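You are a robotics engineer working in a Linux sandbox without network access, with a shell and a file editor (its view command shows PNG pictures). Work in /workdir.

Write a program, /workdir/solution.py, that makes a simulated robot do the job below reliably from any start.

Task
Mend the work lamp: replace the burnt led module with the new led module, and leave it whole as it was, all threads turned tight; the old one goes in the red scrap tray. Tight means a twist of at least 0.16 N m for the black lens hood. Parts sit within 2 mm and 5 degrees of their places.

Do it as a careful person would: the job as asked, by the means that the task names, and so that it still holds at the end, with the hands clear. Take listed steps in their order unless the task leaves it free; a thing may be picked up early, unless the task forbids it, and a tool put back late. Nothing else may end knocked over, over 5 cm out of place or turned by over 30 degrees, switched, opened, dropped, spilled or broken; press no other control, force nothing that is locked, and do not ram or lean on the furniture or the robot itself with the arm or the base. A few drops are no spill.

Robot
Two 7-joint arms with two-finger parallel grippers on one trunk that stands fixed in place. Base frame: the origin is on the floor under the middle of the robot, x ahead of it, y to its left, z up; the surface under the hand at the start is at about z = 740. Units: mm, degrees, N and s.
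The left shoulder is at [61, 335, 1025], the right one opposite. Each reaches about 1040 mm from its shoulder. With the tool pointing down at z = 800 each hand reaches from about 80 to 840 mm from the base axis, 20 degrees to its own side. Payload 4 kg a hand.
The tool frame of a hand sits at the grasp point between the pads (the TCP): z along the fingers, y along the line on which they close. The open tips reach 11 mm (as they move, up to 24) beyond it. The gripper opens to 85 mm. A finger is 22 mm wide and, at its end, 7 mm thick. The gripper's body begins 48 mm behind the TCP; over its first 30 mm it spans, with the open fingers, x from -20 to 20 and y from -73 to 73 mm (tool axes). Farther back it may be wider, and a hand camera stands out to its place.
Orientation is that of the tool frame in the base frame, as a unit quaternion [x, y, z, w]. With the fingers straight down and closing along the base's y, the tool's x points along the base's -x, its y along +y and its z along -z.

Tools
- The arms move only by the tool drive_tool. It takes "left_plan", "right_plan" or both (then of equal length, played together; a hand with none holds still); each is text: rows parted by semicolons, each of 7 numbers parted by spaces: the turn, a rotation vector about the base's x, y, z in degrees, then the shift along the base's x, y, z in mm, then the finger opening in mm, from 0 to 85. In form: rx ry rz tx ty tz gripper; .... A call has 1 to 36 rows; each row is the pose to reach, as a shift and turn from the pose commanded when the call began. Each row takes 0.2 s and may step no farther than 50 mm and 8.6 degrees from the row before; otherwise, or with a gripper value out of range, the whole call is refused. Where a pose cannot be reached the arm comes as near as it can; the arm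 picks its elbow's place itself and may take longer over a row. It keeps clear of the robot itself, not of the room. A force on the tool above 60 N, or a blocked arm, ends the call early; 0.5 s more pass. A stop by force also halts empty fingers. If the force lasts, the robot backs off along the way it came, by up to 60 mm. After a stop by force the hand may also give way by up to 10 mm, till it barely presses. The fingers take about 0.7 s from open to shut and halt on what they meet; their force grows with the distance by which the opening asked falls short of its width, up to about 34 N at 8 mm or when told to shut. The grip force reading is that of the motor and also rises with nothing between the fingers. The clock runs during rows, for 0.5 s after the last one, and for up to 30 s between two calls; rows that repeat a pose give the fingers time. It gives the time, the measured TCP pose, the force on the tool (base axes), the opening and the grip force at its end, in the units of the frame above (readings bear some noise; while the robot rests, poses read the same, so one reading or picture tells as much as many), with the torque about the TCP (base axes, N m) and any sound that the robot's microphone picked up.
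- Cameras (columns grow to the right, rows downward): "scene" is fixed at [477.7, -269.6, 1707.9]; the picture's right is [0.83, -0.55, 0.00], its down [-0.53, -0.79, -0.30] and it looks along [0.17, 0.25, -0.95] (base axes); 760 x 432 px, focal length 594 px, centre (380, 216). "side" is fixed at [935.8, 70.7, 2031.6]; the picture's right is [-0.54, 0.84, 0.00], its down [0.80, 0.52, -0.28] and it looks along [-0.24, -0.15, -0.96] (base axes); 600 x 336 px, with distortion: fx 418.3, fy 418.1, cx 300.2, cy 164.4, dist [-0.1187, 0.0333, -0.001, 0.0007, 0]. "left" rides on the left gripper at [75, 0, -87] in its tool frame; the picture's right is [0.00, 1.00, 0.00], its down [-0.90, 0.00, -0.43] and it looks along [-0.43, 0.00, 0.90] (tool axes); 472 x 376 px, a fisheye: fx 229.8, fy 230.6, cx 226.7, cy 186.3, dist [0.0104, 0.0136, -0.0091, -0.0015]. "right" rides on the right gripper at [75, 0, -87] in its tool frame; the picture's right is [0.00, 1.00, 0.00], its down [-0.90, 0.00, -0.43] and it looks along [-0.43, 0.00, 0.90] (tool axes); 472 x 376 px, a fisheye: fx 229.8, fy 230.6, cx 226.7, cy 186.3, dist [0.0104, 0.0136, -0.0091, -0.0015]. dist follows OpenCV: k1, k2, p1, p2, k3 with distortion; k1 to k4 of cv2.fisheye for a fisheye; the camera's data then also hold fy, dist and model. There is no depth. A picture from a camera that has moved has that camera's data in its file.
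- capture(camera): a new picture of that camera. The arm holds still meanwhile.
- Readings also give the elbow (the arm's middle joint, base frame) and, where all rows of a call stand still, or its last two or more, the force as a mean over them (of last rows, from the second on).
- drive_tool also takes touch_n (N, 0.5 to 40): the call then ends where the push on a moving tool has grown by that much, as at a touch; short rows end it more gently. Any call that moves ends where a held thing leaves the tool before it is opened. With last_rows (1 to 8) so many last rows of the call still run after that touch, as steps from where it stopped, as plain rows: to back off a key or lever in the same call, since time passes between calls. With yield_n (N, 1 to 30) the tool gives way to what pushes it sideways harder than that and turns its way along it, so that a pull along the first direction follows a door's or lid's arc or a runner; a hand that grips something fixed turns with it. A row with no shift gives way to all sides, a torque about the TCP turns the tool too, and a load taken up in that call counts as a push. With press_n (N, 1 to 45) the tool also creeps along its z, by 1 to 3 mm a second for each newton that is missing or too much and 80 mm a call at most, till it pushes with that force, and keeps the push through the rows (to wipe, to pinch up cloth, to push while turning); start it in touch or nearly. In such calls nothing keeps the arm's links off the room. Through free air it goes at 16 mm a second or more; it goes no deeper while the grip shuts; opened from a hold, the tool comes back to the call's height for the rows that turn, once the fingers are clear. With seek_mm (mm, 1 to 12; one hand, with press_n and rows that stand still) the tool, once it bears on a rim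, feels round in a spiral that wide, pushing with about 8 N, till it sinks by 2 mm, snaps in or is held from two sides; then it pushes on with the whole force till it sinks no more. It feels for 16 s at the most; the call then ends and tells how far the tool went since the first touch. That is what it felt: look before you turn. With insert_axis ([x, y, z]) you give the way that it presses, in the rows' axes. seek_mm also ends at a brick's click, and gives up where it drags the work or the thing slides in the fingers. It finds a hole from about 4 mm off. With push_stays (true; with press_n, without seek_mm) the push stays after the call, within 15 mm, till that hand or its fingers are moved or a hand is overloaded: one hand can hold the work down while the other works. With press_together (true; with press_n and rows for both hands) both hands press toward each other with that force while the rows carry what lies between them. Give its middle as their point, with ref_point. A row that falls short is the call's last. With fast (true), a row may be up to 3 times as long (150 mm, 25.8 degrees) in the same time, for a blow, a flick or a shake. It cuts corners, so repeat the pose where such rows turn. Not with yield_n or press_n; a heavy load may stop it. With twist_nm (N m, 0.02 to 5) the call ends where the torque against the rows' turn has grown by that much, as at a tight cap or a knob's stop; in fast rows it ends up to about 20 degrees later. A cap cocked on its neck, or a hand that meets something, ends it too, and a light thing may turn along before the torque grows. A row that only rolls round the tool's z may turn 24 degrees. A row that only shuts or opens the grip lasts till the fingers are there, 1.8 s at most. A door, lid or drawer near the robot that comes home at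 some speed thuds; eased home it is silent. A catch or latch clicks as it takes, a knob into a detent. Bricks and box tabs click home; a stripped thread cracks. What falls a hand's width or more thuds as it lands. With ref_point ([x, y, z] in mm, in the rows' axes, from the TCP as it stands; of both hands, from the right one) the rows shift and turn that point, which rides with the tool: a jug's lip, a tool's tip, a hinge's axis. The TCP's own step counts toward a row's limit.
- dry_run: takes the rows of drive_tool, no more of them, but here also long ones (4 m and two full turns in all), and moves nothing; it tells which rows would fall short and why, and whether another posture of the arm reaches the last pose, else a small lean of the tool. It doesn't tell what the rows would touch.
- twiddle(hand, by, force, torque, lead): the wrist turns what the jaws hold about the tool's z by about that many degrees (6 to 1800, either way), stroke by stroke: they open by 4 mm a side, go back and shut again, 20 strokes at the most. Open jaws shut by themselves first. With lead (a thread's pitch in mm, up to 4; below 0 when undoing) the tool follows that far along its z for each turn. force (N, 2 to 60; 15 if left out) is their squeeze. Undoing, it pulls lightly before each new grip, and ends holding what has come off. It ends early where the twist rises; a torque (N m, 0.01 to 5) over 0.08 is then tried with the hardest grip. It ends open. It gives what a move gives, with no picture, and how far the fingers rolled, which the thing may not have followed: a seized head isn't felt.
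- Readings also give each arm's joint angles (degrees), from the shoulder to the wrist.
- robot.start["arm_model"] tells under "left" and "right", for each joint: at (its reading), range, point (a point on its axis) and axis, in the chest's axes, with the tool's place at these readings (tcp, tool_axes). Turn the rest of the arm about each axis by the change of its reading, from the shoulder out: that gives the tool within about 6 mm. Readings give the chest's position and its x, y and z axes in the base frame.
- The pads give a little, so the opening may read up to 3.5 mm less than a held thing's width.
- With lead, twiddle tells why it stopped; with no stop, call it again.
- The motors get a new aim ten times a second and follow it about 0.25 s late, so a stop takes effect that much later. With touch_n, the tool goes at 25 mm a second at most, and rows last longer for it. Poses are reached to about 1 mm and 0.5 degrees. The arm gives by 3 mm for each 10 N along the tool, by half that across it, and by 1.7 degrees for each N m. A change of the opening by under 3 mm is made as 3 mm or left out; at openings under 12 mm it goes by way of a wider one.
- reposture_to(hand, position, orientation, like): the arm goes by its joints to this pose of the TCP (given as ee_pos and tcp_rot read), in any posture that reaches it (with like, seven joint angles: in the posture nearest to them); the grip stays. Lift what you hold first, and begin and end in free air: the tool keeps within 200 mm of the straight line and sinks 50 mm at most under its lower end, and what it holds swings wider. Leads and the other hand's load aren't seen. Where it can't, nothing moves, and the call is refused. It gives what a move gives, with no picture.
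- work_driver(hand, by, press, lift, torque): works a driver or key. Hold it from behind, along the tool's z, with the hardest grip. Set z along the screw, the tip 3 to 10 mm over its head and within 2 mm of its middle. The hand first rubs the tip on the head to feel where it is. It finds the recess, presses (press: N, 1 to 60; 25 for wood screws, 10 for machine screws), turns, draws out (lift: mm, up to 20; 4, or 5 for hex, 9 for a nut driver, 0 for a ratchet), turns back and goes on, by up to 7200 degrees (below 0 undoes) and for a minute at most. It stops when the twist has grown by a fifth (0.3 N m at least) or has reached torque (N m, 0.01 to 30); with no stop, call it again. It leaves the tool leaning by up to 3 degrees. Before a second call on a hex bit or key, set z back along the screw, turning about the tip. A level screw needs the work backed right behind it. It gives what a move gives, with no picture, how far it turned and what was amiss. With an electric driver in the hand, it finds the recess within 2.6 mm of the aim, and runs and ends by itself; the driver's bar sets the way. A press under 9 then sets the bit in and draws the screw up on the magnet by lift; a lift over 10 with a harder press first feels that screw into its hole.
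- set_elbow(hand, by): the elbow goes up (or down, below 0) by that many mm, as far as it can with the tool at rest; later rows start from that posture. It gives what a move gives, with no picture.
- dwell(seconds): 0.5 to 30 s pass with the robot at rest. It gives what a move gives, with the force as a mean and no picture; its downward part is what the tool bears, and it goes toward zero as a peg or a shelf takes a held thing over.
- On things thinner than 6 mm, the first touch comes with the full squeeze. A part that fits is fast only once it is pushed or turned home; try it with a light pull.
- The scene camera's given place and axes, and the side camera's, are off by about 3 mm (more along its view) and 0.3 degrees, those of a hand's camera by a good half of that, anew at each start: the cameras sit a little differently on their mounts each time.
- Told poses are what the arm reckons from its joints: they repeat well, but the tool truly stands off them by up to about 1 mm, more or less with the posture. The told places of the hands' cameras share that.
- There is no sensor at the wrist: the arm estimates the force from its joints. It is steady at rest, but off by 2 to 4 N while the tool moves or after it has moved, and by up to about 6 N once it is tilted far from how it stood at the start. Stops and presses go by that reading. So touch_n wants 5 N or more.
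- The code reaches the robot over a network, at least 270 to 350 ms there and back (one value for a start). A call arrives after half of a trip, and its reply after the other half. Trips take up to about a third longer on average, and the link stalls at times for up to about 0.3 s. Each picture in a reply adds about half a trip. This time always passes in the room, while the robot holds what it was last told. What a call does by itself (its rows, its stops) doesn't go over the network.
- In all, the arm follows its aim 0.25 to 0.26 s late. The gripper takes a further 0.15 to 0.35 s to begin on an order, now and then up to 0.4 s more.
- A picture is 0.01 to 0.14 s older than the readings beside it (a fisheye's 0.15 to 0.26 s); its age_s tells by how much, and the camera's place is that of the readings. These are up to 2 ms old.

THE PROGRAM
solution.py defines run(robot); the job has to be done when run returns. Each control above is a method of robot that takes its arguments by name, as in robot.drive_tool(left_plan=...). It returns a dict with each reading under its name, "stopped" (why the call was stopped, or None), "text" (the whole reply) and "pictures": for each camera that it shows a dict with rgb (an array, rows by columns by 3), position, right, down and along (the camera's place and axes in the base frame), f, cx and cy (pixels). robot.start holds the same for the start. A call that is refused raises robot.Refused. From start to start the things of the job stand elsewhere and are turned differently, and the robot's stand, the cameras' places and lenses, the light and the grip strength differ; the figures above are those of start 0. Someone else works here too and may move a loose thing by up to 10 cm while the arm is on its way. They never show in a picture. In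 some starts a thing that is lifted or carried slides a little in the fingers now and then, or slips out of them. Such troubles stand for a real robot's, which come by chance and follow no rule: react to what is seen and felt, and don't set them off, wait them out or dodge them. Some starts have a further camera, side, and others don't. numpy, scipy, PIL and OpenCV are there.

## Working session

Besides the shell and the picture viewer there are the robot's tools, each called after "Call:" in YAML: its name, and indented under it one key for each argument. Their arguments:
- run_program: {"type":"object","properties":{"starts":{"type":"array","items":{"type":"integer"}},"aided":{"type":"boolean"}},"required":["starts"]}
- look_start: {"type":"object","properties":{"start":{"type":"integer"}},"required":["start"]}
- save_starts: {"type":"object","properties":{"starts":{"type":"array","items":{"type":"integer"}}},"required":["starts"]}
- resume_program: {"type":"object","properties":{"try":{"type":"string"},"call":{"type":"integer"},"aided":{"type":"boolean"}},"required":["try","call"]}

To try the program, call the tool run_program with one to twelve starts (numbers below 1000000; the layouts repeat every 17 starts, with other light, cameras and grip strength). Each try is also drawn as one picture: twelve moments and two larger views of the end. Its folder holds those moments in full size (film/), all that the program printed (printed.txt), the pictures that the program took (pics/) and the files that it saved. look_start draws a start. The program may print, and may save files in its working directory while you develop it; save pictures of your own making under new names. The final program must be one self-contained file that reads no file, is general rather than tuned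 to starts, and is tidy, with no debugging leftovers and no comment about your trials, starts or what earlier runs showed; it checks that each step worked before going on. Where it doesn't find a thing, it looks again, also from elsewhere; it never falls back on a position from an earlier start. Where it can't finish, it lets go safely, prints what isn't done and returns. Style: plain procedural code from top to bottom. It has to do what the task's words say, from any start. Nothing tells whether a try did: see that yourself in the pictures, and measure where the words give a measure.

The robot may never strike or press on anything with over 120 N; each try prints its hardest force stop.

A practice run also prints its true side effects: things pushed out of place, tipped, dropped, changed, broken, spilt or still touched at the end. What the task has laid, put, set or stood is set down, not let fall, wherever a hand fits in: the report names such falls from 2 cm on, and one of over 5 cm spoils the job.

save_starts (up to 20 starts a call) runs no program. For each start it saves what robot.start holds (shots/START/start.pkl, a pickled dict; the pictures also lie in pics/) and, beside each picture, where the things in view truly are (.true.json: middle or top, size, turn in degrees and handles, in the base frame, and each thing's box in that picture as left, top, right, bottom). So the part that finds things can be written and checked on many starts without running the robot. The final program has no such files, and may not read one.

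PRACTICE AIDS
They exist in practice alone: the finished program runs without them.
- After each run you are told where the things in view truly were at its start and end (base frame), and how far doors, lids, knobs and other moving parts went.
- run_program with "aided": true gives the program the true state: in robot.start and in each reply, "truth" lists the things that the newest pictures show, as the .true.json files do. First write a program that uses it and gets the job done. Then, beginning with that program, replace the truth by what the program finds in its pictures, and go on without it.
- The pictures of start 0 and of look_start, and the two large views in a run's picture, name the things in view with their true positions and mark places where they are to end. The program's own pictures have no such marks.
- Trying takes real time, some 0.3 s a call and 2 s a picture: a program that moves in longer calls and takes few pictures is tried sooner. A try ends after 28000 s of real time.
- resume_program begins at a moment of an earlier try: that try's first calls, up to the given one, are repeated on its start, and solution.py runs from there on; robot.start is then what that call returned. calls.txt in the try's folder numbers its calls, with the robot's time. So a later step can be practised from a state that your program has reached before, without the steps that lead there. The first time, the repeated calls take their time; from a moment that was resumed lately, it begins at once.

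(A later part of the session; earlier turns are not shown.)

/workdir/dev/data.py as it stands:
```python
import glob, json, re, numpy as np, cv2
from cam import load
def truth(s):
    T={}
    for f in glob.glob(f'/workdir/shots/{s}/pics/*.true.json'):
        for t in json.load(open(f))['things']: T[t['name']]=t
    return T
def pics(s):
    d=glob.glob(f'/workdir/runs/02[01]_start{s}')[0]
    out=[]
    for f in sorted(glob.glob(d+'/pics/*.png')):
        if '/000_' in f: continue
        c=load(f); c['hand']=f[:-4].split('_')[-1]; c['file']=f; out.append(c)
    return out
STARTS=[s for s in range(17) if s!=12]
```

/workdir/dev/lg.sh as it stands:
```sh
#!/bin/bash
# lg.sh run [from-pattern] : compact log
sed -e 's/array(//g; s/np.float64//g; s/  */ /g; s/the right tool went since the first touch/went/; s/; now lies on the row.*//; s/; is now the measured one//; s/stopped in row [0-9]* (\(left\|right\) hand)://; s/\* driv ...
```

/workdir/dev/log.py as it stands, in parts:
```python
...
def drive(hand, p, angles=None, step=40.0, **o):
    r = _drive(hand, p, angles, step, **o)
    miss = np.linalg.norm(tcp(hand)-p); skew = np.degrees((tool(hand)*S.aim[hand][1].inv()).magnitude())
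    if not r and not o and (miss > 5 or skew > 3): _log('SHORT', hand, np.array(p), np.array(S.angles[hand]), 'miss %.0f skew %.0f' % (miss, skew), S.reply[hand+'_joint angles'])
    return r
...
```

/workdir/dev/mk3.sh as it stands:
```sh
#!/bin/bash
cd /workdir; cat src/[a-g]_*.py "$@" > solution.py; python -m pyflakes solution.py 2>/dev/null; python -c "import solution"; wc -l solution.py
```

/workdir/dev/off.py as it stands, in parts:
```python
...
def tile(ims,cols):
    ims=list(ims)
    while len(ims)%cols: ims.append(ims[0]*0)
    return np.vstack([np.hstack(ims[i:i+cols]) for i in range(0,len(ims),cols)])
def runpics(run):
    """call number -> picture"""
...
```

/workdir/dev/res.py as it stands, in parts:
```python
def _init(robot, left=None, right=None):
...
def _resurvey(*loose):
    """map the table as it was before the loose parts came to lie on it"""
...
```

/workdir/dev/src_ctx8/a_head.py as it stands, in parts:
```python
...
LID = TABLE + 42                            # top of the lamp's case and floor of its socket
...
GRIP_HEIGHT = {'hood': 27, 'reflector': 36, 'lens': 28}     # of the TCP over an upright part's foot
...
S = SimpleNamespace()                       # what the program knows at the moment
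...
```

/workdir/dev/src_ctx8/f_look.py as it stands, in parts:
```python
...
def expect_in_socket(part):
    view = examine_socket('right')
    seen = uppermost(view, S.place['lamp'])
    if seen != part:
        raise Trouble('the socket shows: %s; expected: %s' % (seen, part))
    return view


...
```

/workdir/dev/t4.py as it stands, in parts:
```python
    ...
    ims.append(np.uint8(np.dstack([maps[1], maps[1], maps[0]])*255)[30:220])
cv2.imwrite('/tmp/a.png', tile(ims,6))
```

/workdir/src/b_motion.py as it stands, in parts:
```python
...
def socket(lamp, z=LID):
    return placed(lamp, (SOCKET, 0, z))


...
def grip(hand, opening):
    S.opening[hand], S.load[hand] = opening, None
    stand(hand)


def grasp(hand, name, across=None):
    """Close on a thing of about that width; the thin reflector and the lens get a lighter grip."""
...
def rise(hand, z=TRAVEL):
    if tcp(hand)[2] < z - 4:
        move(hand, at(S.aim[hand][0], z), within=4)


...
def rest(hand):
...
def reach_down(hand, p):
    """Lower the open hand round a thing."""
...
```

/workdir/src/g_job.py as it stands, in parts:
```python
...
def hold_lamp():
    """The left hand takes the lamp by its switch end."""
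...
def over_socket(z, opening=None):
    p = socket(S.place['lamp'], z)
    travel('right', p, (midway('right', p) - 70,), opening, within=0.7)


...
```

```bash
cd /workdir/dev; ./lg.sh 070_start88 | grep -v "examine\|confirm" | cut -c1-150 | sed -n 4,70p
```

```text
 504.9 #26 plug_in_new_module
 512.1 #31 take_new_module
 512.1 #31 lay_module_flat
 516.8 #35 lay_module_ready
 529.7 #43 grasp right new module 22 -> ([ 507.2, -230.2, 766.7]), 19.6, 36.2)
 529.7 #43 set_down right .
 532.0 #44 held right new module [ 1.6 0.4 16.1 101.4 89. ] at [ 508. -230. 875.]
 540.4 #47 {'touch_n': 6} right [376.5 -20.6 766.6] F [1, 1.6, 2.3] w 19.6 [" TOUCH
 561.3 #58 calibrate left new module -> [-0.5 -0.2 0. ]
 577.4 #68 grasp left new module 20 -> ([378.5, -32.2, 766.1]), 19.6, 36.8)
 577.4 #68 meeting_place -> [598. 80. 875.]
 579.6 #69 held left new module [-10.5 0.1 18.1 68.5 95. ] at [379. -32. 875.]
 593.7 #77 fit_pins . 2 -> (1, [ 2. , 5.2, 167. ]), 'true', (-12), 4)
 604.2 #81 grasp right new module -> ([598.1, 63.2, 912.5]), 20, 36.9)
 606.0 #82 insert_module
 608.4 #83 held right new module [ 0.6 0.2 28.3 1. 4. ] at [597. 64. 912.]
 632.8 #94 calibrate right lamp -> [-1.5 0.7 0. ]
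 639.3 #98 uppermost . [ 559.3 -86.5 -112.4] -> nothing
 639.3 #98 find_holes . [ 559.3 -86.5 -112.4] -> ([ 546.4, -117.9, -112.4]), [ 546.4, -118. , 782. ]))
 639.3 #98 measure_pins [ 546.4 -117.9 -112.4]
 690.5 #124 fit_pins . 6 -> (4, [0.7, 0.7, 0.4]), 'true', (1), 4)
 690.5 #124 push_pins_in [ 546.4 -117.9 -112.4] [0.7 0.7 0.4] 22
 693.0 #125 SLID right new module [ 0.2 0.7 27.3 13.8 3. ] at [ 547. -119. 841.]
 700.3 #131 {'touch_n': 5} right [ 547.7 -118.2 822.5] F [1.1, 2.7, 0.6] w 19.6 [" TOUCH
 700.3 #131 land [ 546.8 -118.8 822. ] -> [0.9, 0.58, 0.5]
 702.9 #132 {'touch_n': 22} right [ 546.9 -119.1 821.8] F [0.3, 1.6, 1.6] w 19.6 [" TOUCH
 702.9 #132 push_down 22 -> ([ 546.9, -119.1, 821.8]), ([547, -119, 794], 81, 1))
 703.9 #133 SLID right new module [ 0.7 0.8 26.9 13.6 0. ] at [ 548. -120. 833.]
 710.5 #139 {'touch_n': 5} right [ 546.5 -119.7 821.7] F [1.7, 1.3, 0.2] w 19.6 [" TOUCH
 710.5 #139 land [ 546.6 -118.9 822.5] -> [-0.1, -0.82, -0.8]
 713.1 #140 {'touch_n': 22} right [ 546.5 -119.9 821.7] F [0.5, 2.3, 0.4] w 19.6 [" TOUCH
 713.1 #140 push_down 22 -> ([ 546.5, -119.9, 821.7]), ([546, -120, 795], 81, 0))
 720.7 #147 {'touch_n': 5} right [ 547.4 -118.3 821.8] F [-0.2, 1.4, 0.1] w 19.6 [" TOUCH
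 720.7 #147 land [ 546.5 -118.5 821.7] -> [0.9, 0.18, 0.1]
 723.4 #148 SLID right new module [ 0.6 0.8 27.1 13.6 7. ] at [ 548. -117. 821.]
 723.4 #148 {'touch_n': 22} right [ 547.8 -116.7 821.1] F [-0.1, 0.8, 0.5] w 19.6 [" TOUCH
 723.4 #148 push_down 22 -> ([ 547.8, -116.7, 821.1]), ([547, -117, 794], 81, 7))
 731.0 #155 {'touch_n': 5} right [ 546.4 -118.4 821.8] F [1.4, 0.6, 0.8] w 19.6 [" TOUCH
 731.0 #155 land [ 546.3 -118.5 821.8] -> [0.1, 0.08, 0]
 733.6 #156 {'touch_n': 22} right [ 546.2 -118.5 821.8] F [1.5, 2.1, 0.9] w 19.6 [" TOUCH
 733.6 #156 push_down 22 -> ([ 546.2, -118.5, 821.8]), ([546, -119, 795], 81, 7))
 741.2 #163 {'touch_n': 5} right [ 547.5 -119.7 821.9] F [1.2, 0.9, 0] w 19.6 [" TOUCH
 741.2 #163 land [ 547.5 -119.4 821.8] -> [0, -0.32, 0.1]
 743.8 #164 {'touch_n': 22} right [ 547.7 -119.3 821.8] F [1, 0.7, 0] w 19.6 [" TOUCH
 743.8 #164 push_down 22 -> ([ 547.7, -119.3, 821.8]), ([547, -120, 795], 81, 6))
 751.3 #171 {'touch_n': 5} right [ 545.5 -119. 821.7] F [0.4, 1.9, 0.1] w 19.6 [" TOUCH
 751.3 #171 land [ 545.6 -119. 821.9] -> [-0.1, -0.02, -0.2]
 753.9 #172 {'touch_n': 22} right [ 544.7 -118.7 821.6] F [0.1, 2.6, 0.6] w 19.6 [" TOUCH
 753.9 #172 push_down 22 -> ([ 544.7, -118.7, 821.6]), ([544, -119, 795], 81, 6))
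 761.7 #179 {'touch_n': 5} right [ 547.6 -117.6 821.5] F [1.2, 1.8, -0.6] w 19.6 [" TOUCH
 761.7 #179 land [ 546.6 -117.4 821.7] -> [1, -0.22, -0.2]
 764.3 #180 {'touch_n': 22} right [ 546.5 -117.8 821.6] F [-0.9, 0.6, 0.5] w 19.6 [" TOUCH
 764.3 #180 push_down 22 -> ([ 546.5, -117.8, 821.6]), ([546, -118, 795], 81, 6))
 771.8 #187 {'touch_n': 5} right [ 546. -117.1 821.5] F [0.8, 1.8, 1.2] w 19.6 [" TOUCH
 771.8 #187 land [ 546.3 -117.5 821.5] -> [-0.3, 0.38, 0]
 774.5 #188 {'touch_n': 22} right [ 545.6 -117.2 821.5] F [0.7, 1.2, 1.4] w 19.6 [" TOUCH
 774.5 #188 push_down 22 -> ([ 545.6, -117.2, 821.5]), ([545, -118, 795], 80, 6))
 782.0 #195 {'touch_n': 5} right [ 548.5 -118.9 821.5] F [1.7, 2.7, 0.2] w 19.6 [" TOUCH
 782.0 #195 land [ 548.3 -119.1 821.5] -> [0.2, 0.18, 0]
 784.6 #196 {'touch_n': 22} right [ 548.1 -119. 821.5] F [1.6, 1.3, -0.6] w 19.6 [" TOUCH
 784.6 #196 push_down 22 -> ([ 548.1, -119. , 821.5]), ([547, -119, 795], 80, 6))
 800.6 #206 calibrate right lamp -> [-1.6 0.9 0. ]
 807.2 #210 uppermost . [ 559.2 -87.1 -112.4] -> nothing
 807.2 #210 find_holes . [ 559.2 -87.1 -112.4] -> ([ 546.2, -118.5, -112.4]), [ 546.2, -118.6, 782. ]))
 807.2 #210 measure_pins [ 546.2 -118.5 -112.4]
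 858.9 #237 fit_pins . 6 -> (4, [-1.5, 0. , 12.8]), 'true', (13), 7)
 858.9 #237 push_pins_in [ 546.2 -118.5 -112.4] [-1.5 0. 12.8] 30
```

```bash
cd /workdir; dev/mk3.sh; awk 'length>120' solution.py; grep -n "truth\|_log" solution.py; cp solution.py dev/final_v2.py
```

```text
1605 solution.py
```

Call:
run_program:
  starts: [111,112,113,114,115,116,117,118,119,120]

```text
start 111: the program ran to its end; ended at 802 s after 321 calls; force stops 0; side effects: none; picture: runs/071_start111/film.png
truly, at the start (base frame, mm): yellow lamp body middle [572.0, 31.0, 765.0], turned -79.0 degrees; reflector middle [578.0, -2.0, 797.0], turned -79.0 degrees; lens middle [578.0, -2.0, 818.0], turned -79.0 degrees; new led module middle [723.0, 22.0, 750.0], turned 34.0 degrees; black lens hood middle [578.0, -2.0, 801.0], turned -79.0 degrees; burnt led module middle [578.0, -2.0, 788.0], turned -79.0 degrees; scrap tray top [732.0, 173.0, 744.0], turned -70.0 degrees; red scrap tray middle [732.0, 173.0, 754.0], turned -70.0 degrees
truly, at the end (base frame, mm): yellow lamp body middle [571.0, 33.0, 765.0], turned -78.0 degrees; reflector middle [577.0, 1.0, 797.0], turned -49.0 degrees; lens middle [577.0, 1.0, 818.0], turned -49.0 degrees; new led module middle [577.0, 0.0, 788.0], turned 102.0 degrees; black lens hood middle [578.0, 0.0, 801.0], turned -115.0 degrees; burnt led module middle [748.0, 173.0, 754.0], turned 110.0 degrees; scrap tray top [732.0, 173.0, 744.0], turned -70.0 degrees; red scrap tray middle [732.0, 173.0, 754.0], turned -70.0 degrees
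The lamp is mended.

start 112: the program ran to its end; ended at 1075 s after 485 calls; force stops 0; side effects: none; picture: runs/071_start112/film.png
truly, at the start (base frame, mm): yellow lamp body middle [563.0, -55.0, 765.0], turned -119.0 degrees; reflector middle [547.0, -84.0, 797.0], turned -119.0 degrees; lens middle [547.0, -84.0, 818.0], turned -119.0 degrees; new led module middle [443.0, -204.0, 750.0], turned -113.0 degrees; black lens hood middle [547.0, -84.0, 801.0], turned -119.0 degrees; burnt led module middle [547.0, -84.0, 788.0], turned -119.0 degrees; scrap tray top [549.0, 209.0, 744.0], turned -102.0 degrees; red scrap tray middle [549.0, 209.0, 754.0], turned -102.0 degrees
truly, at the end (base frame, mm): yellow lamp body middle [562.0, -55.0, 765.0], turned -119.0 degrees; reflector middle [546.0, -85.0, 797.0], turned -106.0 degrees; lens middle [546.0, -85.0, 818.0], turned -106.0 degrees; new led module middle [546.0, -84.0, 788.0], turned 61.0 degrees; black lens hood middle [546.0, -85.0, 801.0], turned -143.0 degrees; burnt led module middle [555.0, 225.0, 754.0], turned -69.0 degrees; scrap tray top [549.0, 209.0, 744.0], turned -102.0 degrees; red scrap tray middle [549.0, 209.0, 754.0], turned -102.0 degrees
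The lamp is mended.

start 113: the program ran to its end; ended at 1189 s after 545 calls; force stops 0; side effects: none; picture: runs/071_start113/film.png
truly, at the start (base frame, mm): yellow lamp body middle [671.0, 91.0, 765.0], turned -117.0 degrees; reflector middle [656.0, 61.0, 797.0], turned -117.0 degrees; lens middle [656.0, 61.0, 818.0], turned -117.0 degrees; new led module middle [622.0, 197.0, 750.0], turned 57.0 degrees; black lens hood middle [656.0, 61.0, 801.0], turned -117.0 degrees; scrap tray top [481.0, 251.0, 744.0], turned -59.0 degrees; red scrap tray middle [481.0, 251.0, 754.0], turned -59.0 degrees; work lamp leaflet middle [884.0, -137.0, 873.0], turned -90.0 degrees
truly, at the end (base frame, mm): yellow lamp body middle [672.0, 91.0, 765.0], turned -117.0 degrees; reflector middle [656.0, 60.0, 797.0], turned -136.0 degrees; lens middle [657.0, 60.0, 818.0], turned -136.0 degrees; new led module middle [656.0, 61.0, 788.0], turned -117.0 degrees; black lens hood middle [656.0, 60.0, 801.0], turned -175.0 degrees; burnt led module middle [495.0, 248.0, 754.0], turned 113.0 degrees; scrap tray top [481.0, 251.0, 744.0], turned -59.0 degrees; red scrap tray middle [481.0, 251.0, 754.0], turned -59.0 degrees
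Trouble: the hood is no longer where it was.
The lamp is mended.

start 114: the program ran to its end; ended at 977 s after 452 calls; force stops 0; side effects: none; picture: runs/071_start114/film.png
truly, at the start (base frame, mm): yellow lamp body middle [501.0, -2.0, 765.0], turned -91.0 degrees; reflector middle [500.0, -36.0, 797.0], turned -91.0 degrees; lens middle [500.0, -36.0, 818.0], turned -91.0 degrees; new led module middle [480.0, -205.0, 750.0], turned -57.0 degrees; black lens hood middle [500.0, -36.0, 801.0], turned -91.0 degrees; burnt led module middle [500.0, -36.0, 788.0], turned -91.0 degrees; scrap tray top [624.0, 236.0, 744.0], turned -115.0 degrees; red scrap tray middle [624.0, 236.0, 754.0], turned -115.0 degrees; work lamp leaflet middle [779.0, -95.0, 873.0], turned -78.0 degrees
truly, at the end (base frame, mm): yellow lamp body middle [497.0, -2.0, 765.0], turned -90.0 degrees; reflector middle [497.0, -35.0, 797.0], turned -44.0 degrees; lens middle [497.0, -35.0, 818.0], turned -45.0 degrees; new led module middle [497.0, -35.0, 788.0], turned 90.0 degrees; black lens hood middle [497.0, -36.0, 801.0], turned -114.0 degrees; burnt led module middle [638.0, 237.0, 754.0], turned 114.0 degrees; scrap tray top [624.0, 236.0, 744.0], turned -115.0 degrees; red scrap tray middle [624.0, 236.0, 754.0], turned -115.0 degrees
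The lamp is mended.

start 115: the program ran to its end; ended at 1380 s after 652 calls; force stops 0; side effects: none; picture: runs/071_start115/film.png
truly, at the start (base frame, mm): yellow lamp body middle [725.0, -81.0, 765.0], turned -105.0 degrees; reflector middle [716.0, -114.0, 797.0], turned -105.0 degrees; lens middle [716.0, -114.0, 818.0], turned -105.0 degrees; new led module middle [581.0, 30.0, 750.0], turned -36.0 degrees; black lens hood middle [716.0, -114.0, 801.0], turned -105.0 degrees; burnt led module middle [716.0, -114.0, 788.0], turned -105.0 degrees; scrap tray top [622.0, 166.0, 744.0], turned -64.0 degrees; red scrap tray middle [622.0, 166.0, 754.0], turned -64.0 degrees
truly, at the end (base frame, mm): yellow lamp body middle [725.0, -80.0, 765.0], turned -105.0 degrees; reflector middle [717.0, -112.0, 797.0], turned -72.0 degrees; lens middle [717.0, -112.0, 818.0], turned -78.0 degrees; new led module middle [716.0, -113.0, 788.0], turned 75.0 degrees; black lens hood middle [716.0, -113.0, 801.0], turned -150.0 degrees; burnt led module middle [633.0, 171.0, 754.0], turned 113.0 degrees; scrap tray top [622.0, 166.0, 744.0], turned -64.0 degrees; red scrap tray middle [622.0, 166.0, 754.0], turned -64.0 degrees
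Trouble: the new module is not in its socket.
The lamp is mended.

start 116: the program ran to its end; ended at 937 s after 402 calls; force stops 0; side effects: none; picture: runs/071_start116/film.png
truly, at the start (base frame, mm): yellow lamp body middle [626.0, -148.0, 765.0], turned -102.0 degrees; reflector middle [618.0, -182.0, 797.0], turned -102.0 degrees; lens middle [618.0, -182.0, 818.0], turned -102.0 degrees; new led module middle [663.0, -304.0, 750.0], turned 154.0 degrees; black lens hood middle [618.0, -182.0, 801.0], turned -102.0 degrees; burnt led module middle [618.0, -182.0, 788.0], turned -102.0 degrees; scrap tray top [712.0, 146.0, 744.0], turned -51.0 degrees; red scrap tray middle [712.0, 146.0, 754.0], turned -51.0 degrees
truly, at the end (base frame, mm): yellow lamp body middle [626.0, -147.0, 765.0], turned -102.0 degrees; reflector middle [618.0, -180.0, 797.0], turned -83.0 degrees; lens middle [618.0, -180.0, 818.0], turned -84.0 degrees; new led module middle [619.0, -180.0, 788.0], turned 78.0 degrees; black lens hood middle [619.0, -180.0, 801.0], turned -132.0 degrees; burnt led module middle [726.0, 140.0, 754.0], turned 107.0 degrees; scrap tray top [712.0, 146.0, 744.0], turned -51.0 degrees; red scrap tray middle [712.0, 146.0, 754.0], turned -51.0 degrees; work lamp leaflet middle [874.0, -286.0, 873.0], turned -76.0 degrees
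The lamp is mended.

start 117: the program ran to its end; ended at 1238 s after 591 calls; force stops 0; side effects: none; picture: runs/071_start117/film.png
truly, at the start (base frame, mm): yellow lamp body middle [529.0, -22.0, 765.0], turned -102.0 degrees; reflector middle [522.0, -56.0, 797.0], turned -102.0 degrees; lens middle [522.0, -56.0, 818.0], turned -102.0 degrees; new led module middle [631.0, -341.0, 750.0], turned 177.0 degrees; black lens hood middle [522.0, -56.0, 801.0], turned -102.0 degrees; burnt led module middle [522.0, -56.0, 788.0], turned -102.0 degrees; scrap tray top [561.0, 134.0, 744.0], turned -88.0 degrees; red scrap tray middle [561.0, 134.0, 754.0], turned -88.0 degrees; work lamp leaflet middle [815.0, -344.0, 873.0], turned -100.0 degrees; returns carton middle [865.0, 270.0, 795.0], turned -84.0 degrees
truly, at the end (base frame, mm): yellow lamp body middle [530.0, -22.0, 765.0], turned -101.0 degrees; reflector middle [524.0, -55.0, 797.0], turned -83.0 degrees; lens middle [524.0, -55.0, 818.0], turned -82.0 degrees; new led module middle [524.0, -55.0, 788.0], turned 79.0 degrees; black lens hood middle [524.0, -55.0, 801.0], turned -145.0 degrees; burnt led module middle [573.0, 139.0, 754.0], turned -76.0 degrees; scrap tray top [561.0, 134.0, 744.0], turned -88.0 degrees; work lamp leaflet middle [815.0, -344.0, 873.0], turned -100.0 degrees; red scrap tray middle [561.0, 134.0, 754.0], turned -88.0 degrees
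truly, parts that move: light switch rocker turns from -7 (shut) to 7 (open) degrees: 7 at the start, 7 to 7 on the way, 7 at the end
The lamp is mended.

start 118: the program ran to its end; ended at 1017 s after 470 calls; force stops 0; side effects: none; picture: runs/071_start118/film.png
truly, at the start (base frame, mm): yellow lamp body middle [597.0, 84.0, 765.0], turned -106.0 degrees; reflector middle [588.0, 51.0, 797.0], turned -106.0 degrees; lens middle [588.0, 51.0, 818.0], turned -106.0 degrees; new led module middle [501.0, -67.0, 750.0], turned 130.0 degrees; black lens hood middle [588.0, 52.0, 801.0], turned -106.0 degrees; burnt led module middle [588.0, 52.0, 788.0], turned -106.0 degrees; scrap tray top [502.0, 267.0, 744.0], turned -88.0 degrees; red scrap tray middle [502.0, 267.0, 754.0], turned -88.0 degrees; work lamp leaflet middle [777.0, 57.0, 873.0], turned -84.0 degrees
truly, at the end (base frame, mm): yellow lamp body middle [598.0, 85.0, 765.0], turned -106.0 degrees; reflector middle [589.0, 52.0, 797.0], turned -82.0 degrees; lens middle [589.0, 52.0, 818.0], turned -82.0 degrees; new led module middle [589.0, 53.0, 788.0], turned 74.0 degrees; black lens hood middle [589.0, 52.0, 801.0], turned -171.0 degrees; burnt led module middle [513.0, 272.0, 754.0], turned -65.0 degrees; scrap tray top [502.0, 267.0, 744.0], turned -88.0 degrees; red scrap tray middle [502.0, 267.0, 754.0], turned -88.0 degrees; returns carton middle [865.0, 470.0, 795.0], turned -84.0 degrees
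The lamp is mended.

start 119: the program ran to its end; ended at 1091 s after 481 calls; force stops 0; side effects: none; picture: runs/071_start119/film.png
truly, at the start (base frame, mm): yellow lamp body middle [729.0, -153.0, 765.0], turned -62.0 degrees; reflector middle [745.0, -183.0, 797.0], turned -62.0 degrees; lens middle [745.0, -183.0, 818.0], turned -62.0 degrees; new led module middle [588.0, -144.0, 750.0], turned -157.0 degrees; black lens hood middle [745.0, -183.0, 801.0], turned -62.0 degrees; burnt led module middle [745.0, -183.0, 788.0], turned -62.0 degrees; scrap tray top [598.0, 127.0, 744.0], turned -103.0 degrees; red scrap tray middle [598.0, 127.0, 754.0], turned -103.0 degrees
truly, at the end (base frame, mm): yellow lamp body middle [730.0, -152.0, 765.0], turned -61.0 degrees; reflector middle [745.0, -181.0, 797.0], turned -19.0 degrees; lens middle [746.0, -181.0, 818.0], turned 18.0 degrees; new led module middle [746.0, -182.0, 788.0], turned 119.0 degrees; black lens hood middle [746.0, -182.0, 801.0], turned -77.0 degrees; burnt led module middle [611.0, 131.0, 754.0], turned -75.0 degrees; scrap tray top [598.0, 127.0, 744.0], turned -103.0 degrees; red scrap tray middle [598.0, 127.0, 754.0], turned -103.0 degrees
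Trouble: the reflector slipped out of the right hand.
Trouble: the hood is no longer where it was.
The lamp is mended.

start 120: the program ran to its end; ended at 1102 s after 482 calls; force stops 0; side effects: none; picture: runs/071_start120/film.png
truly, at the start (base frame, mm): yellow lamp body middle [560.0, -172.0, 765.0], turned -69.0 degrees; reflector middle [572.0, -204.0, 797.0], turned -69.0 degrees; lens middle [572.0, -204.0, 818.0], turned -69.0 degrees; new led module middle [299.0, -96.0, 750.0], turned 73.0 degrees; black lens hood middle [572.0, -204.0, 801.0], turned -69.0 degrees; burnt led module middle [572.0, -204.0, 788.0], turned -69.0 degrees; scrap tray top [390.0, 67.0, 744.0], turned -54.0 degrees; red scrap tray middle [390.0, 67.0, 754.0], turned -54.0 degrees; work lamp leaflet middle [774.0, -204.0, 873.0], turned -101.0 degrees
truly, at the end (base frame, mm): yellow lamp body middle [565.0, -173.0, 765.0], turned -71.0 degrees; reflector middle [576.0, -205.0, 797.0], turned -75.0 degrees; lens middle [576.0, -205.0, 818.0], turned -73.0 degrees; new led module middle [576.0, -205.0, 788.0], turned 109.0 degrees; black lens hood middle [576.0, -205.0, 801.0], turned -72.0 degrees; burnt led module middle [404.0, 56.0, 754.0], turned 86.0 degrees; scrap tray top [390.0, 67.0, 744.0], turned -54.0 degrees; work lamp leaflet middle [774.0, -204.0, 873.0], turned -101.0 degrees; returns carton middle [815.0, 320.0, 795.0], turned -84.0 degrees; red scrap tray middle [390.0, 67.0, 754.0], turned -54.0 degrees
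truly, parts that move: light switch rocker turns from -7 (shut) to 7 (open) degrees: 7 at the start, 7 to 7 on the way, 7 at the end
Trouble: the new module is no longer where it was.
The lamp is mended.
```

```bash
cd /workdir; cmp solution.py dev/final_v2.py && echo same; cat dev/tight.py; for s in 119 120 114; do echo $s; grep -n twiddle runs/071_start$s/calls.txt; tail -1 runs/071_start$s/calls.txt; done
```

```text
same

_run3 = run
def run(robot):
    _run3(robot)
    S.home.clear(); S.leverage = np.inf
    hold_lamp()
    expect_in_socket('hood')
    over_socket(LID + 75, 85)
    reach_down('right', socket(S.place['lamp'], LID + GRIP_HEIGHT['hood']))
    grasp('right', 'hood')
    a0 = S.angles['right'].copy(); p = S.aim['right'][0]
    T = {}
    for k in range(3, 55, 3):
        drive('right', p, a0 + (k, 0, 0)); T[k] = S.reply['right_torque'][2]
    free = np.mean([T[k] for k in T if k > 33])
    print('undo', ' '.join('%.2f' % (free - T[k]) for k in list(T)[:11]))
    for k in [30, 12] + list(range(6, -40, -2)):
        drive('right', p, a0 + (k, 0, 0))
        if S.reply['right_torque'][2] - free > 0.6: break
    print('hard stop at', k, S.reply['right_torque'][2] - free)
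    grip('right', 85); rise('right'); rest('left')
119
71:71 192.6 s twiddle
72:72 228.5 s twiddle
447:447 986.8 s twiddle
448:448 1027.2 s twiddle
481 1090.7 s drive_tool
120
49:49 164.0 s twiddle
50:50 200.3 s twiddle
467:467 1030.6 s twiddle
468:468 1071.3 s twiddle
482 1102.2 s drive_tool
114
55:55 159.6 s twiddle
56:56 195.4 s twiddle
440:440 913.3 s twiddle
441:441 953.3 s twiddle
452 976.6 s drive_tool
```

View /workdir/runs/071_start120/film.png

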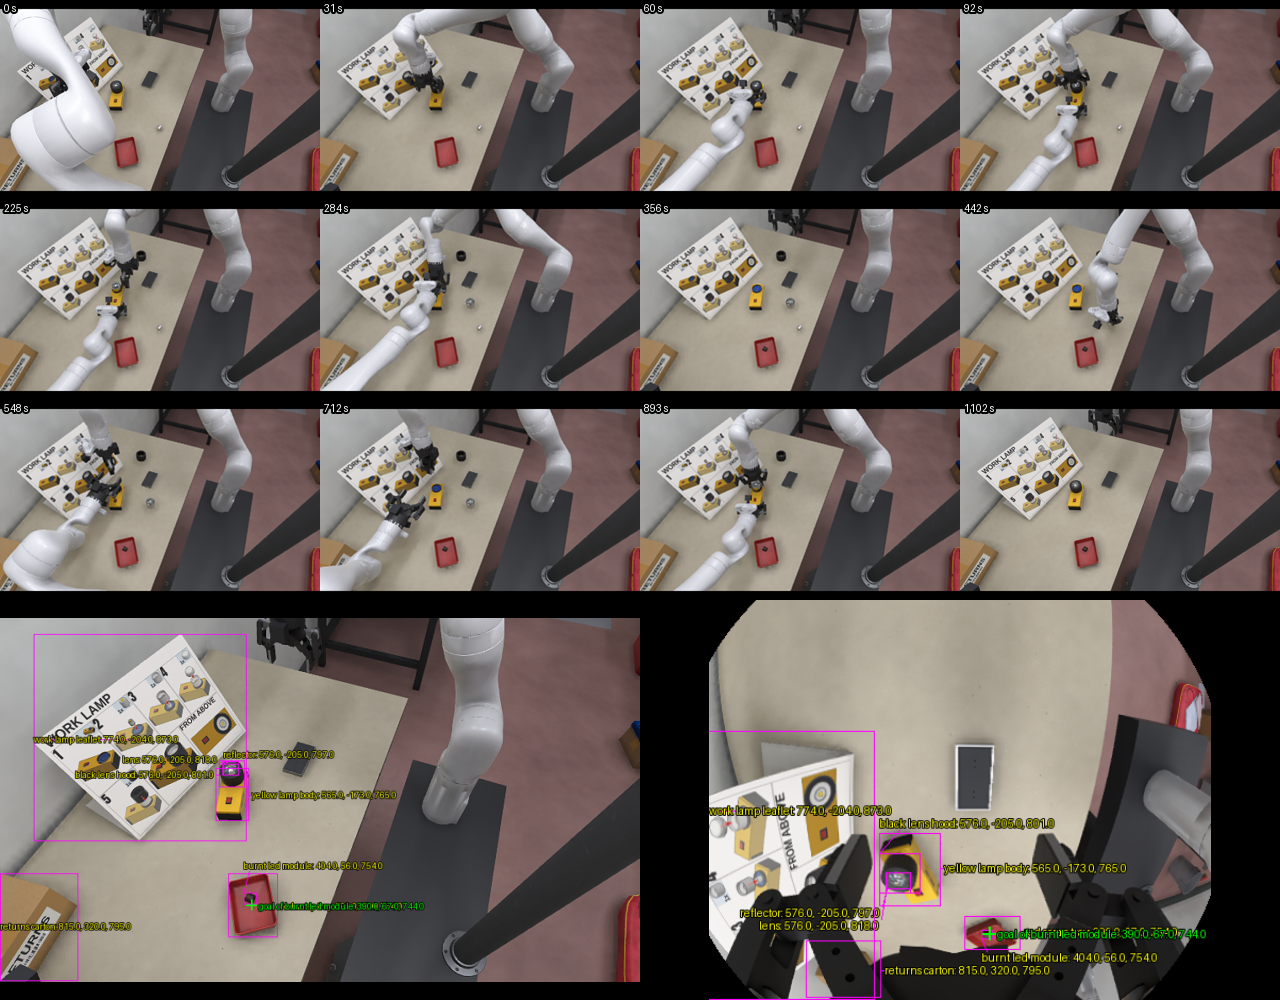

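```bash
cd /workdir; cat > dev/r1.py <<'EOF'

def run(robot):
    _init(robot)
    _resurvey()
    S.home = S.place['lamp']; S.leverage = np.inf
    hold_lamp()
    expect_in_socket('hood')
    over_socket(LID + 75, 85)
    reach_down('right', socket(S.place['lamp'], LID + GRIP_HEIGHT['hood']))
    grasp('right', 'hood')
    a0 = S.angles['right'].copy(); p = S.aim['right'][0]
    T = {}
    for k in range(3, 55, 3):
        drive('right', p, a0 + (k, 0, 0)); T[k] = S.reply['right_torque'][2]
    free = np.mean([T[k] for k in T if k > 33])
    print('raw', ' '.join('%.2f' % T[k] for k in T))
    print('undo', ' '.join('%.2f' % (free - T[k]) for k in list(T)[:11]))
    out = []
    for k in [42, 30, 21, 15, 12, 9] + list(range(6, -80, -3)):
        drive('right', p, a0 + (k, 0, 0)); out.append('%d:%.2f' % (k, S.reply['right_torque'][2] - free))
        if S.reply['right_torque'][2] - free > 0.6: break
    print('tighten', ' '.join(out))
    grip('right', 85); rise('right'); rest('left')
EOF
dev/mk3.sh dev/log.py dev/res.py dev/r1.py
```

```text
1742 solution.py
```

Call:
resume_program:
  try: "071_start120"
  call: 482
  aided: true

```text
start 120: the program ran to its end; ended at 1239 s after 87 calls; force stops 0; side effects: none; picture: runs/072_start120/film.png
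truly, at the start (base frame, mm): yellow lamp body middle [560.0, -172.0, 765.0], turned -69.0 degrees; reflector middle [572.0, -204.0, 797.0], turned -69.0 degrees; lens middle [572.0, -204.0, 818.0], turned -69.0 degrees; new led module middle [299.0, -96.0, 750.0], turned 73.0 degrees; black lens hood middle [572.0, -204.0, 801.0], turned -69.0 degrees; burnt led module middle [572.0, -204.0, 788.0], turned -69.0 degrees; scrap tray top [390.0, 67.0, 744.0], turned -54.0 degrees; red scrap tray middle [390.0, 67.0, 754.0], turned -54.0 degrees; work lamp leaflet middle [774.0, -204.0, 873.0], turned -101.0 degrees
truly, at the end (base frame, mm): yellow lamp body middle [564.0, -173.0, 765.0], turned -71.0 degrees; reflector middle [576.0, -205.0, 797.0], turned -76.0 degrees; lens middle [576.0, -205.0, 818.0], turned -74.0 degrees; new led module middle [575.0, -205.0, 788.0], turned 109.0 degrees; black lens hood middle [576.0, -205.0, 801.0], turned -73.0 degrees; burnt led module middle [404.0, 56.0, 754.0], turned 86.0 degrees; scrap tray top [390.0, 67.0, 744.0], turned -54.0 degrees; work lamp leaflet middle [774.0, -204.0, 873.0], turned -101.0 degrees; returns carton middle [815.0, 320.0, 795.0], turned -84.0 degrees; red scrap tray middle [390.0, 67.0, 754.0], turned -54.0 degrees
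raw -0.20 -0.24 -0.23 -0.22 -0.18 -0.24 -0.14 -0.05 0.06 -0.01 0.01 0.00 -0.01 0.01 0.03 0.08 -0.05 0.05
undo 0.22 0.26 0.25 0.24 0.20 0.26 0.16 0.07 -0.04 0.03 0.01
tighten 42:0.11 30:0.11 21:0.15 15:0.24 12:0.22 9:0.20 6:0.19 3:0.09 0:0.16 -3:0.54 -6:0.47 -9:0.85
```

Call:
resume_program:
  try: "071_start119"
  call: 481
  aided: true

```text
start 119: the program ran to its end; ended at 1261 s after 111 calls; force stops 0; side effects: none; picture: runs/073_start119/film.png
truly, at the start (base frame, mm): yellow lamp body middle [729.0, -153.0, 765.0], turned -62.0 degrees; reflector middle [745.0, -183.0, 797.0], turned -62.0 degrees; lens middle [745.0, -183.0, 818.0], turned -62.0 degrees; new led module middle [588.0, -144.0, 750.0], turned -157.0 degrees; black lens hood middle [745.0, -183.0, 801.0], turned -62.0 degrees; burnt led module middle [745.0, -183.0, 788.0], turned -62.0 degrees; scrap tray top [598.0, 127.0, 744.0], turned -103.0 degrees; red scrap tray middle [598.0, 127.0, 754.0], turned -103.0 degrees
truly, at the end (base frame, mm): yellow lamp body middle [705.0, -114.0, 765.0], turned -81.0 degrees; reflector middle [710.0, -147.0, 797.0], turned -39.0 degrees; lens middle [710.0, -147.0, 818.0], turned -2.0 degrees; new led module middle [710.0, -148.0, 788.0], turned 99.0 degrees; black lens hood middle [710.0, -148.0, 801.0], turned -97.0 degrees; burnt led module middle [611.0, 131.0, 754.0], turned -75.0 degrees; scrap tray top [598.0, 127.0, 744.0], turned -103.0 degrees; red scrap tray middle [598.0, 127.0, 754.0], turned -103.0 degrees
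raw -0.30 -0.31 -0.27 -0.24 -0.16 -0.08 -0.11 -0.11 -0.10 -0.10 -0.08 -0.11 -0.09 -0.06 -0.07 -0.10 -0.11 -0.12
undo 0.21 0.22 0.18 0.15 0.07 -0.01 0.02 0.02 0.01 0.01 -0.01
tighten 42:0.24 30:0.11 21:0.15 15:0.26 12:0.38 9:0.42 6:0.44 3:0.47 0:0.44 -3:0.87
```

View /workdir/runs/071_start115/film.png

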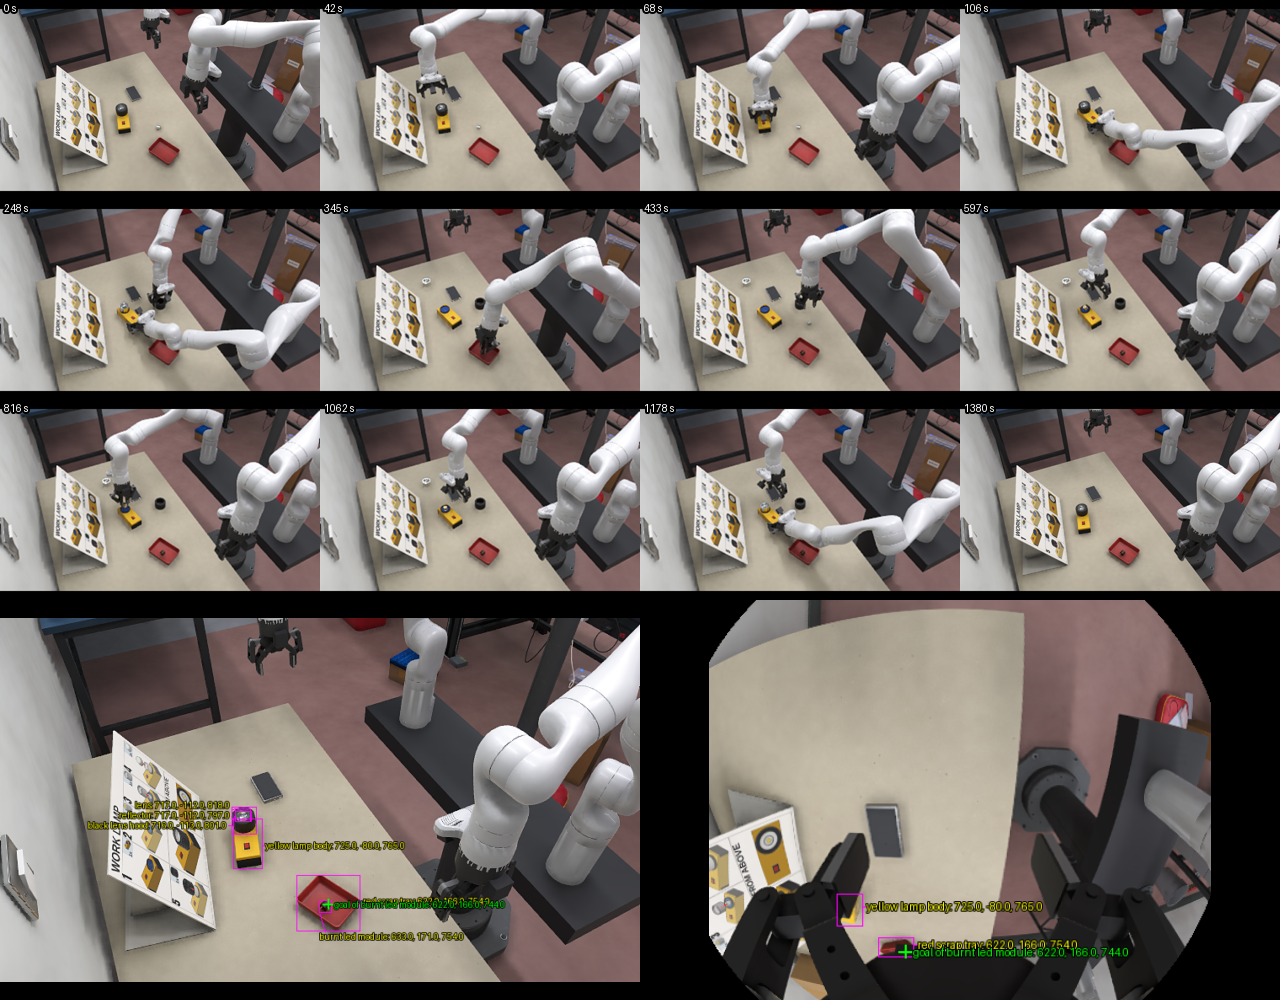

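View /workdir/runs/071_start119/film.png

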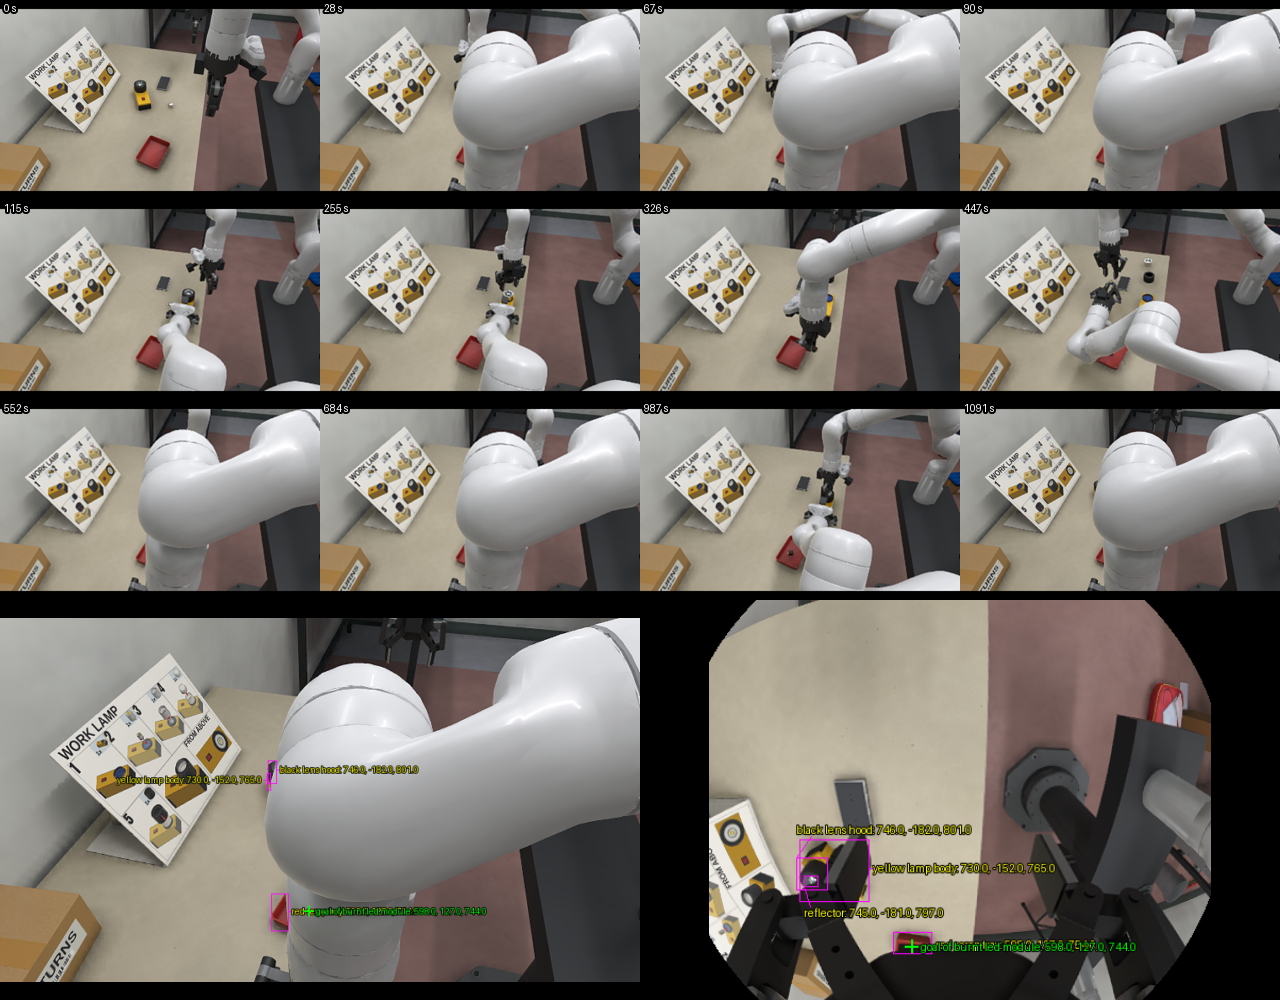

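```bash
cd /workdir; dev/mk3.sh; cmp solution.py dev/final_v2.py && cmp solution.py runs/071_start111/solution.py && echo "identical to the tested file"; awk 'length>120' solution.py; grep -nE "truth|open\(|_log|pickle|imwrite|sleep|TODO|debug" solution.py; grep -n "print(" solution.py; grep -n "#" solution.py | grep -v -- "-----" | cut -c1-140
cd dev; cat > t2.py <<'EOF'
from off import *
R = runpics('071_start115')
T = {int(l.split()[0]): float(l.split()[1]) for l in open('/workdir/runs/071_start115/calls.txt')}
ns = [n for n in sorted(R) if 540 < T[n] < 680 and R[n]['hand'] == 'right'][:8]
ims = []
for n in ns:
    im = np.ascontiguousarray(np.asarray(R[n]['rgb'])[..., ::-1])[0:220, 110:350].copy()
    cv2.putText(im, '%d s' % T[n], (4, 16), 0, 0.55, (255, 0, 255), 2); ims.append(im)
cv2.imwrite('/tmp/a.png', cv2.resize(tile(ims, 4), None, fx=1.4, fy=1.4))
EOF
python t2.py
```

```text
1605 solution.py
identical to the tested file
1280:            print('Trouble in letting go: %s.' % trouble)
1293:            print('Trouble: %s.' % trouble)
1601:        print('The lamp is mended.')
1603:        print('Stopped: %s.' % trouble)
1604:        print('Not done: %s.' % ', '.join(step.__name__.replace('_', ' ') for step in steps))
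15:LID = TABLE + 42                            # top of the lamp's case and floor of its socket
16:COLLAR, TRAY_RIM = LID + 8, TABLE + 28      # rims of the socket and of the tray
17:SOCKET, SWITCH = 34.0, -38.0                # from the lamp's middle, along it
18:BODY, PIN = 17.0, 5.0                       # a module's length, and how far its pins are off its axis
22:GRIP_HEIGHT = {'hood': 27, 'reflector': 36, 'lens': 28}     # of the TCP over an upright part's foot
23:FOOT = {'reflector': LID, 'lens': LID + 24}                 # where they stand in the lamp
28:POSTURE = {'left': (-8, 19, 4, 90, -2, 71, 102), 'right': (3, 20, 20, 90, -7, 71, -72)}      # joints at rest
30:CAMERA = np.array([75.0, 0.0, -87.0])       # in the tool frame, like the next two
34:FINGERTIP, PAD = 23.8, 16.5                 # from the TCP to the fingers' ends, and to where they pinch
35:FOLDED, REACH = 280.0, 722.0                # shoulder to wrist
36:GIVE = 0.3                                  # of an arm along its tool, for each newton
37:TRAVEL = 875.0                              # height at which a hand clears everything on the table
38:TURNS = (0, -45, 45, -90, 90, -135, 135)    # of a looking hand, from the middle of its wrist's travel
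42:S = SimpleNamespace()                       # what the program knows at the moment
1018:    S.astray[name] = S.place[name]          # till it is in the hand
1420:    # With its pins in line along the pads, the module doesn't tip over when it is pushed.
1452:    # Under the load the arm gives, and flexes outward: the aim lies deeper and leans toward the shoulder.
1498:            # In two steps, lest the fingers catch on the collar.
```

View /tmp/a.png

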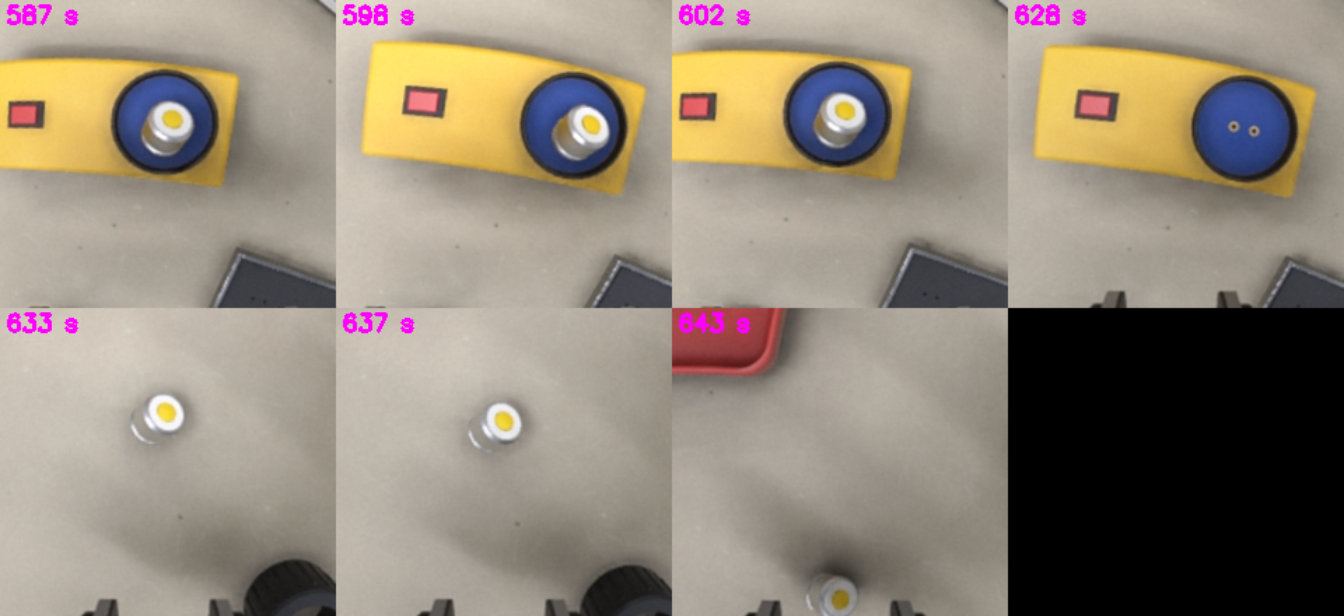

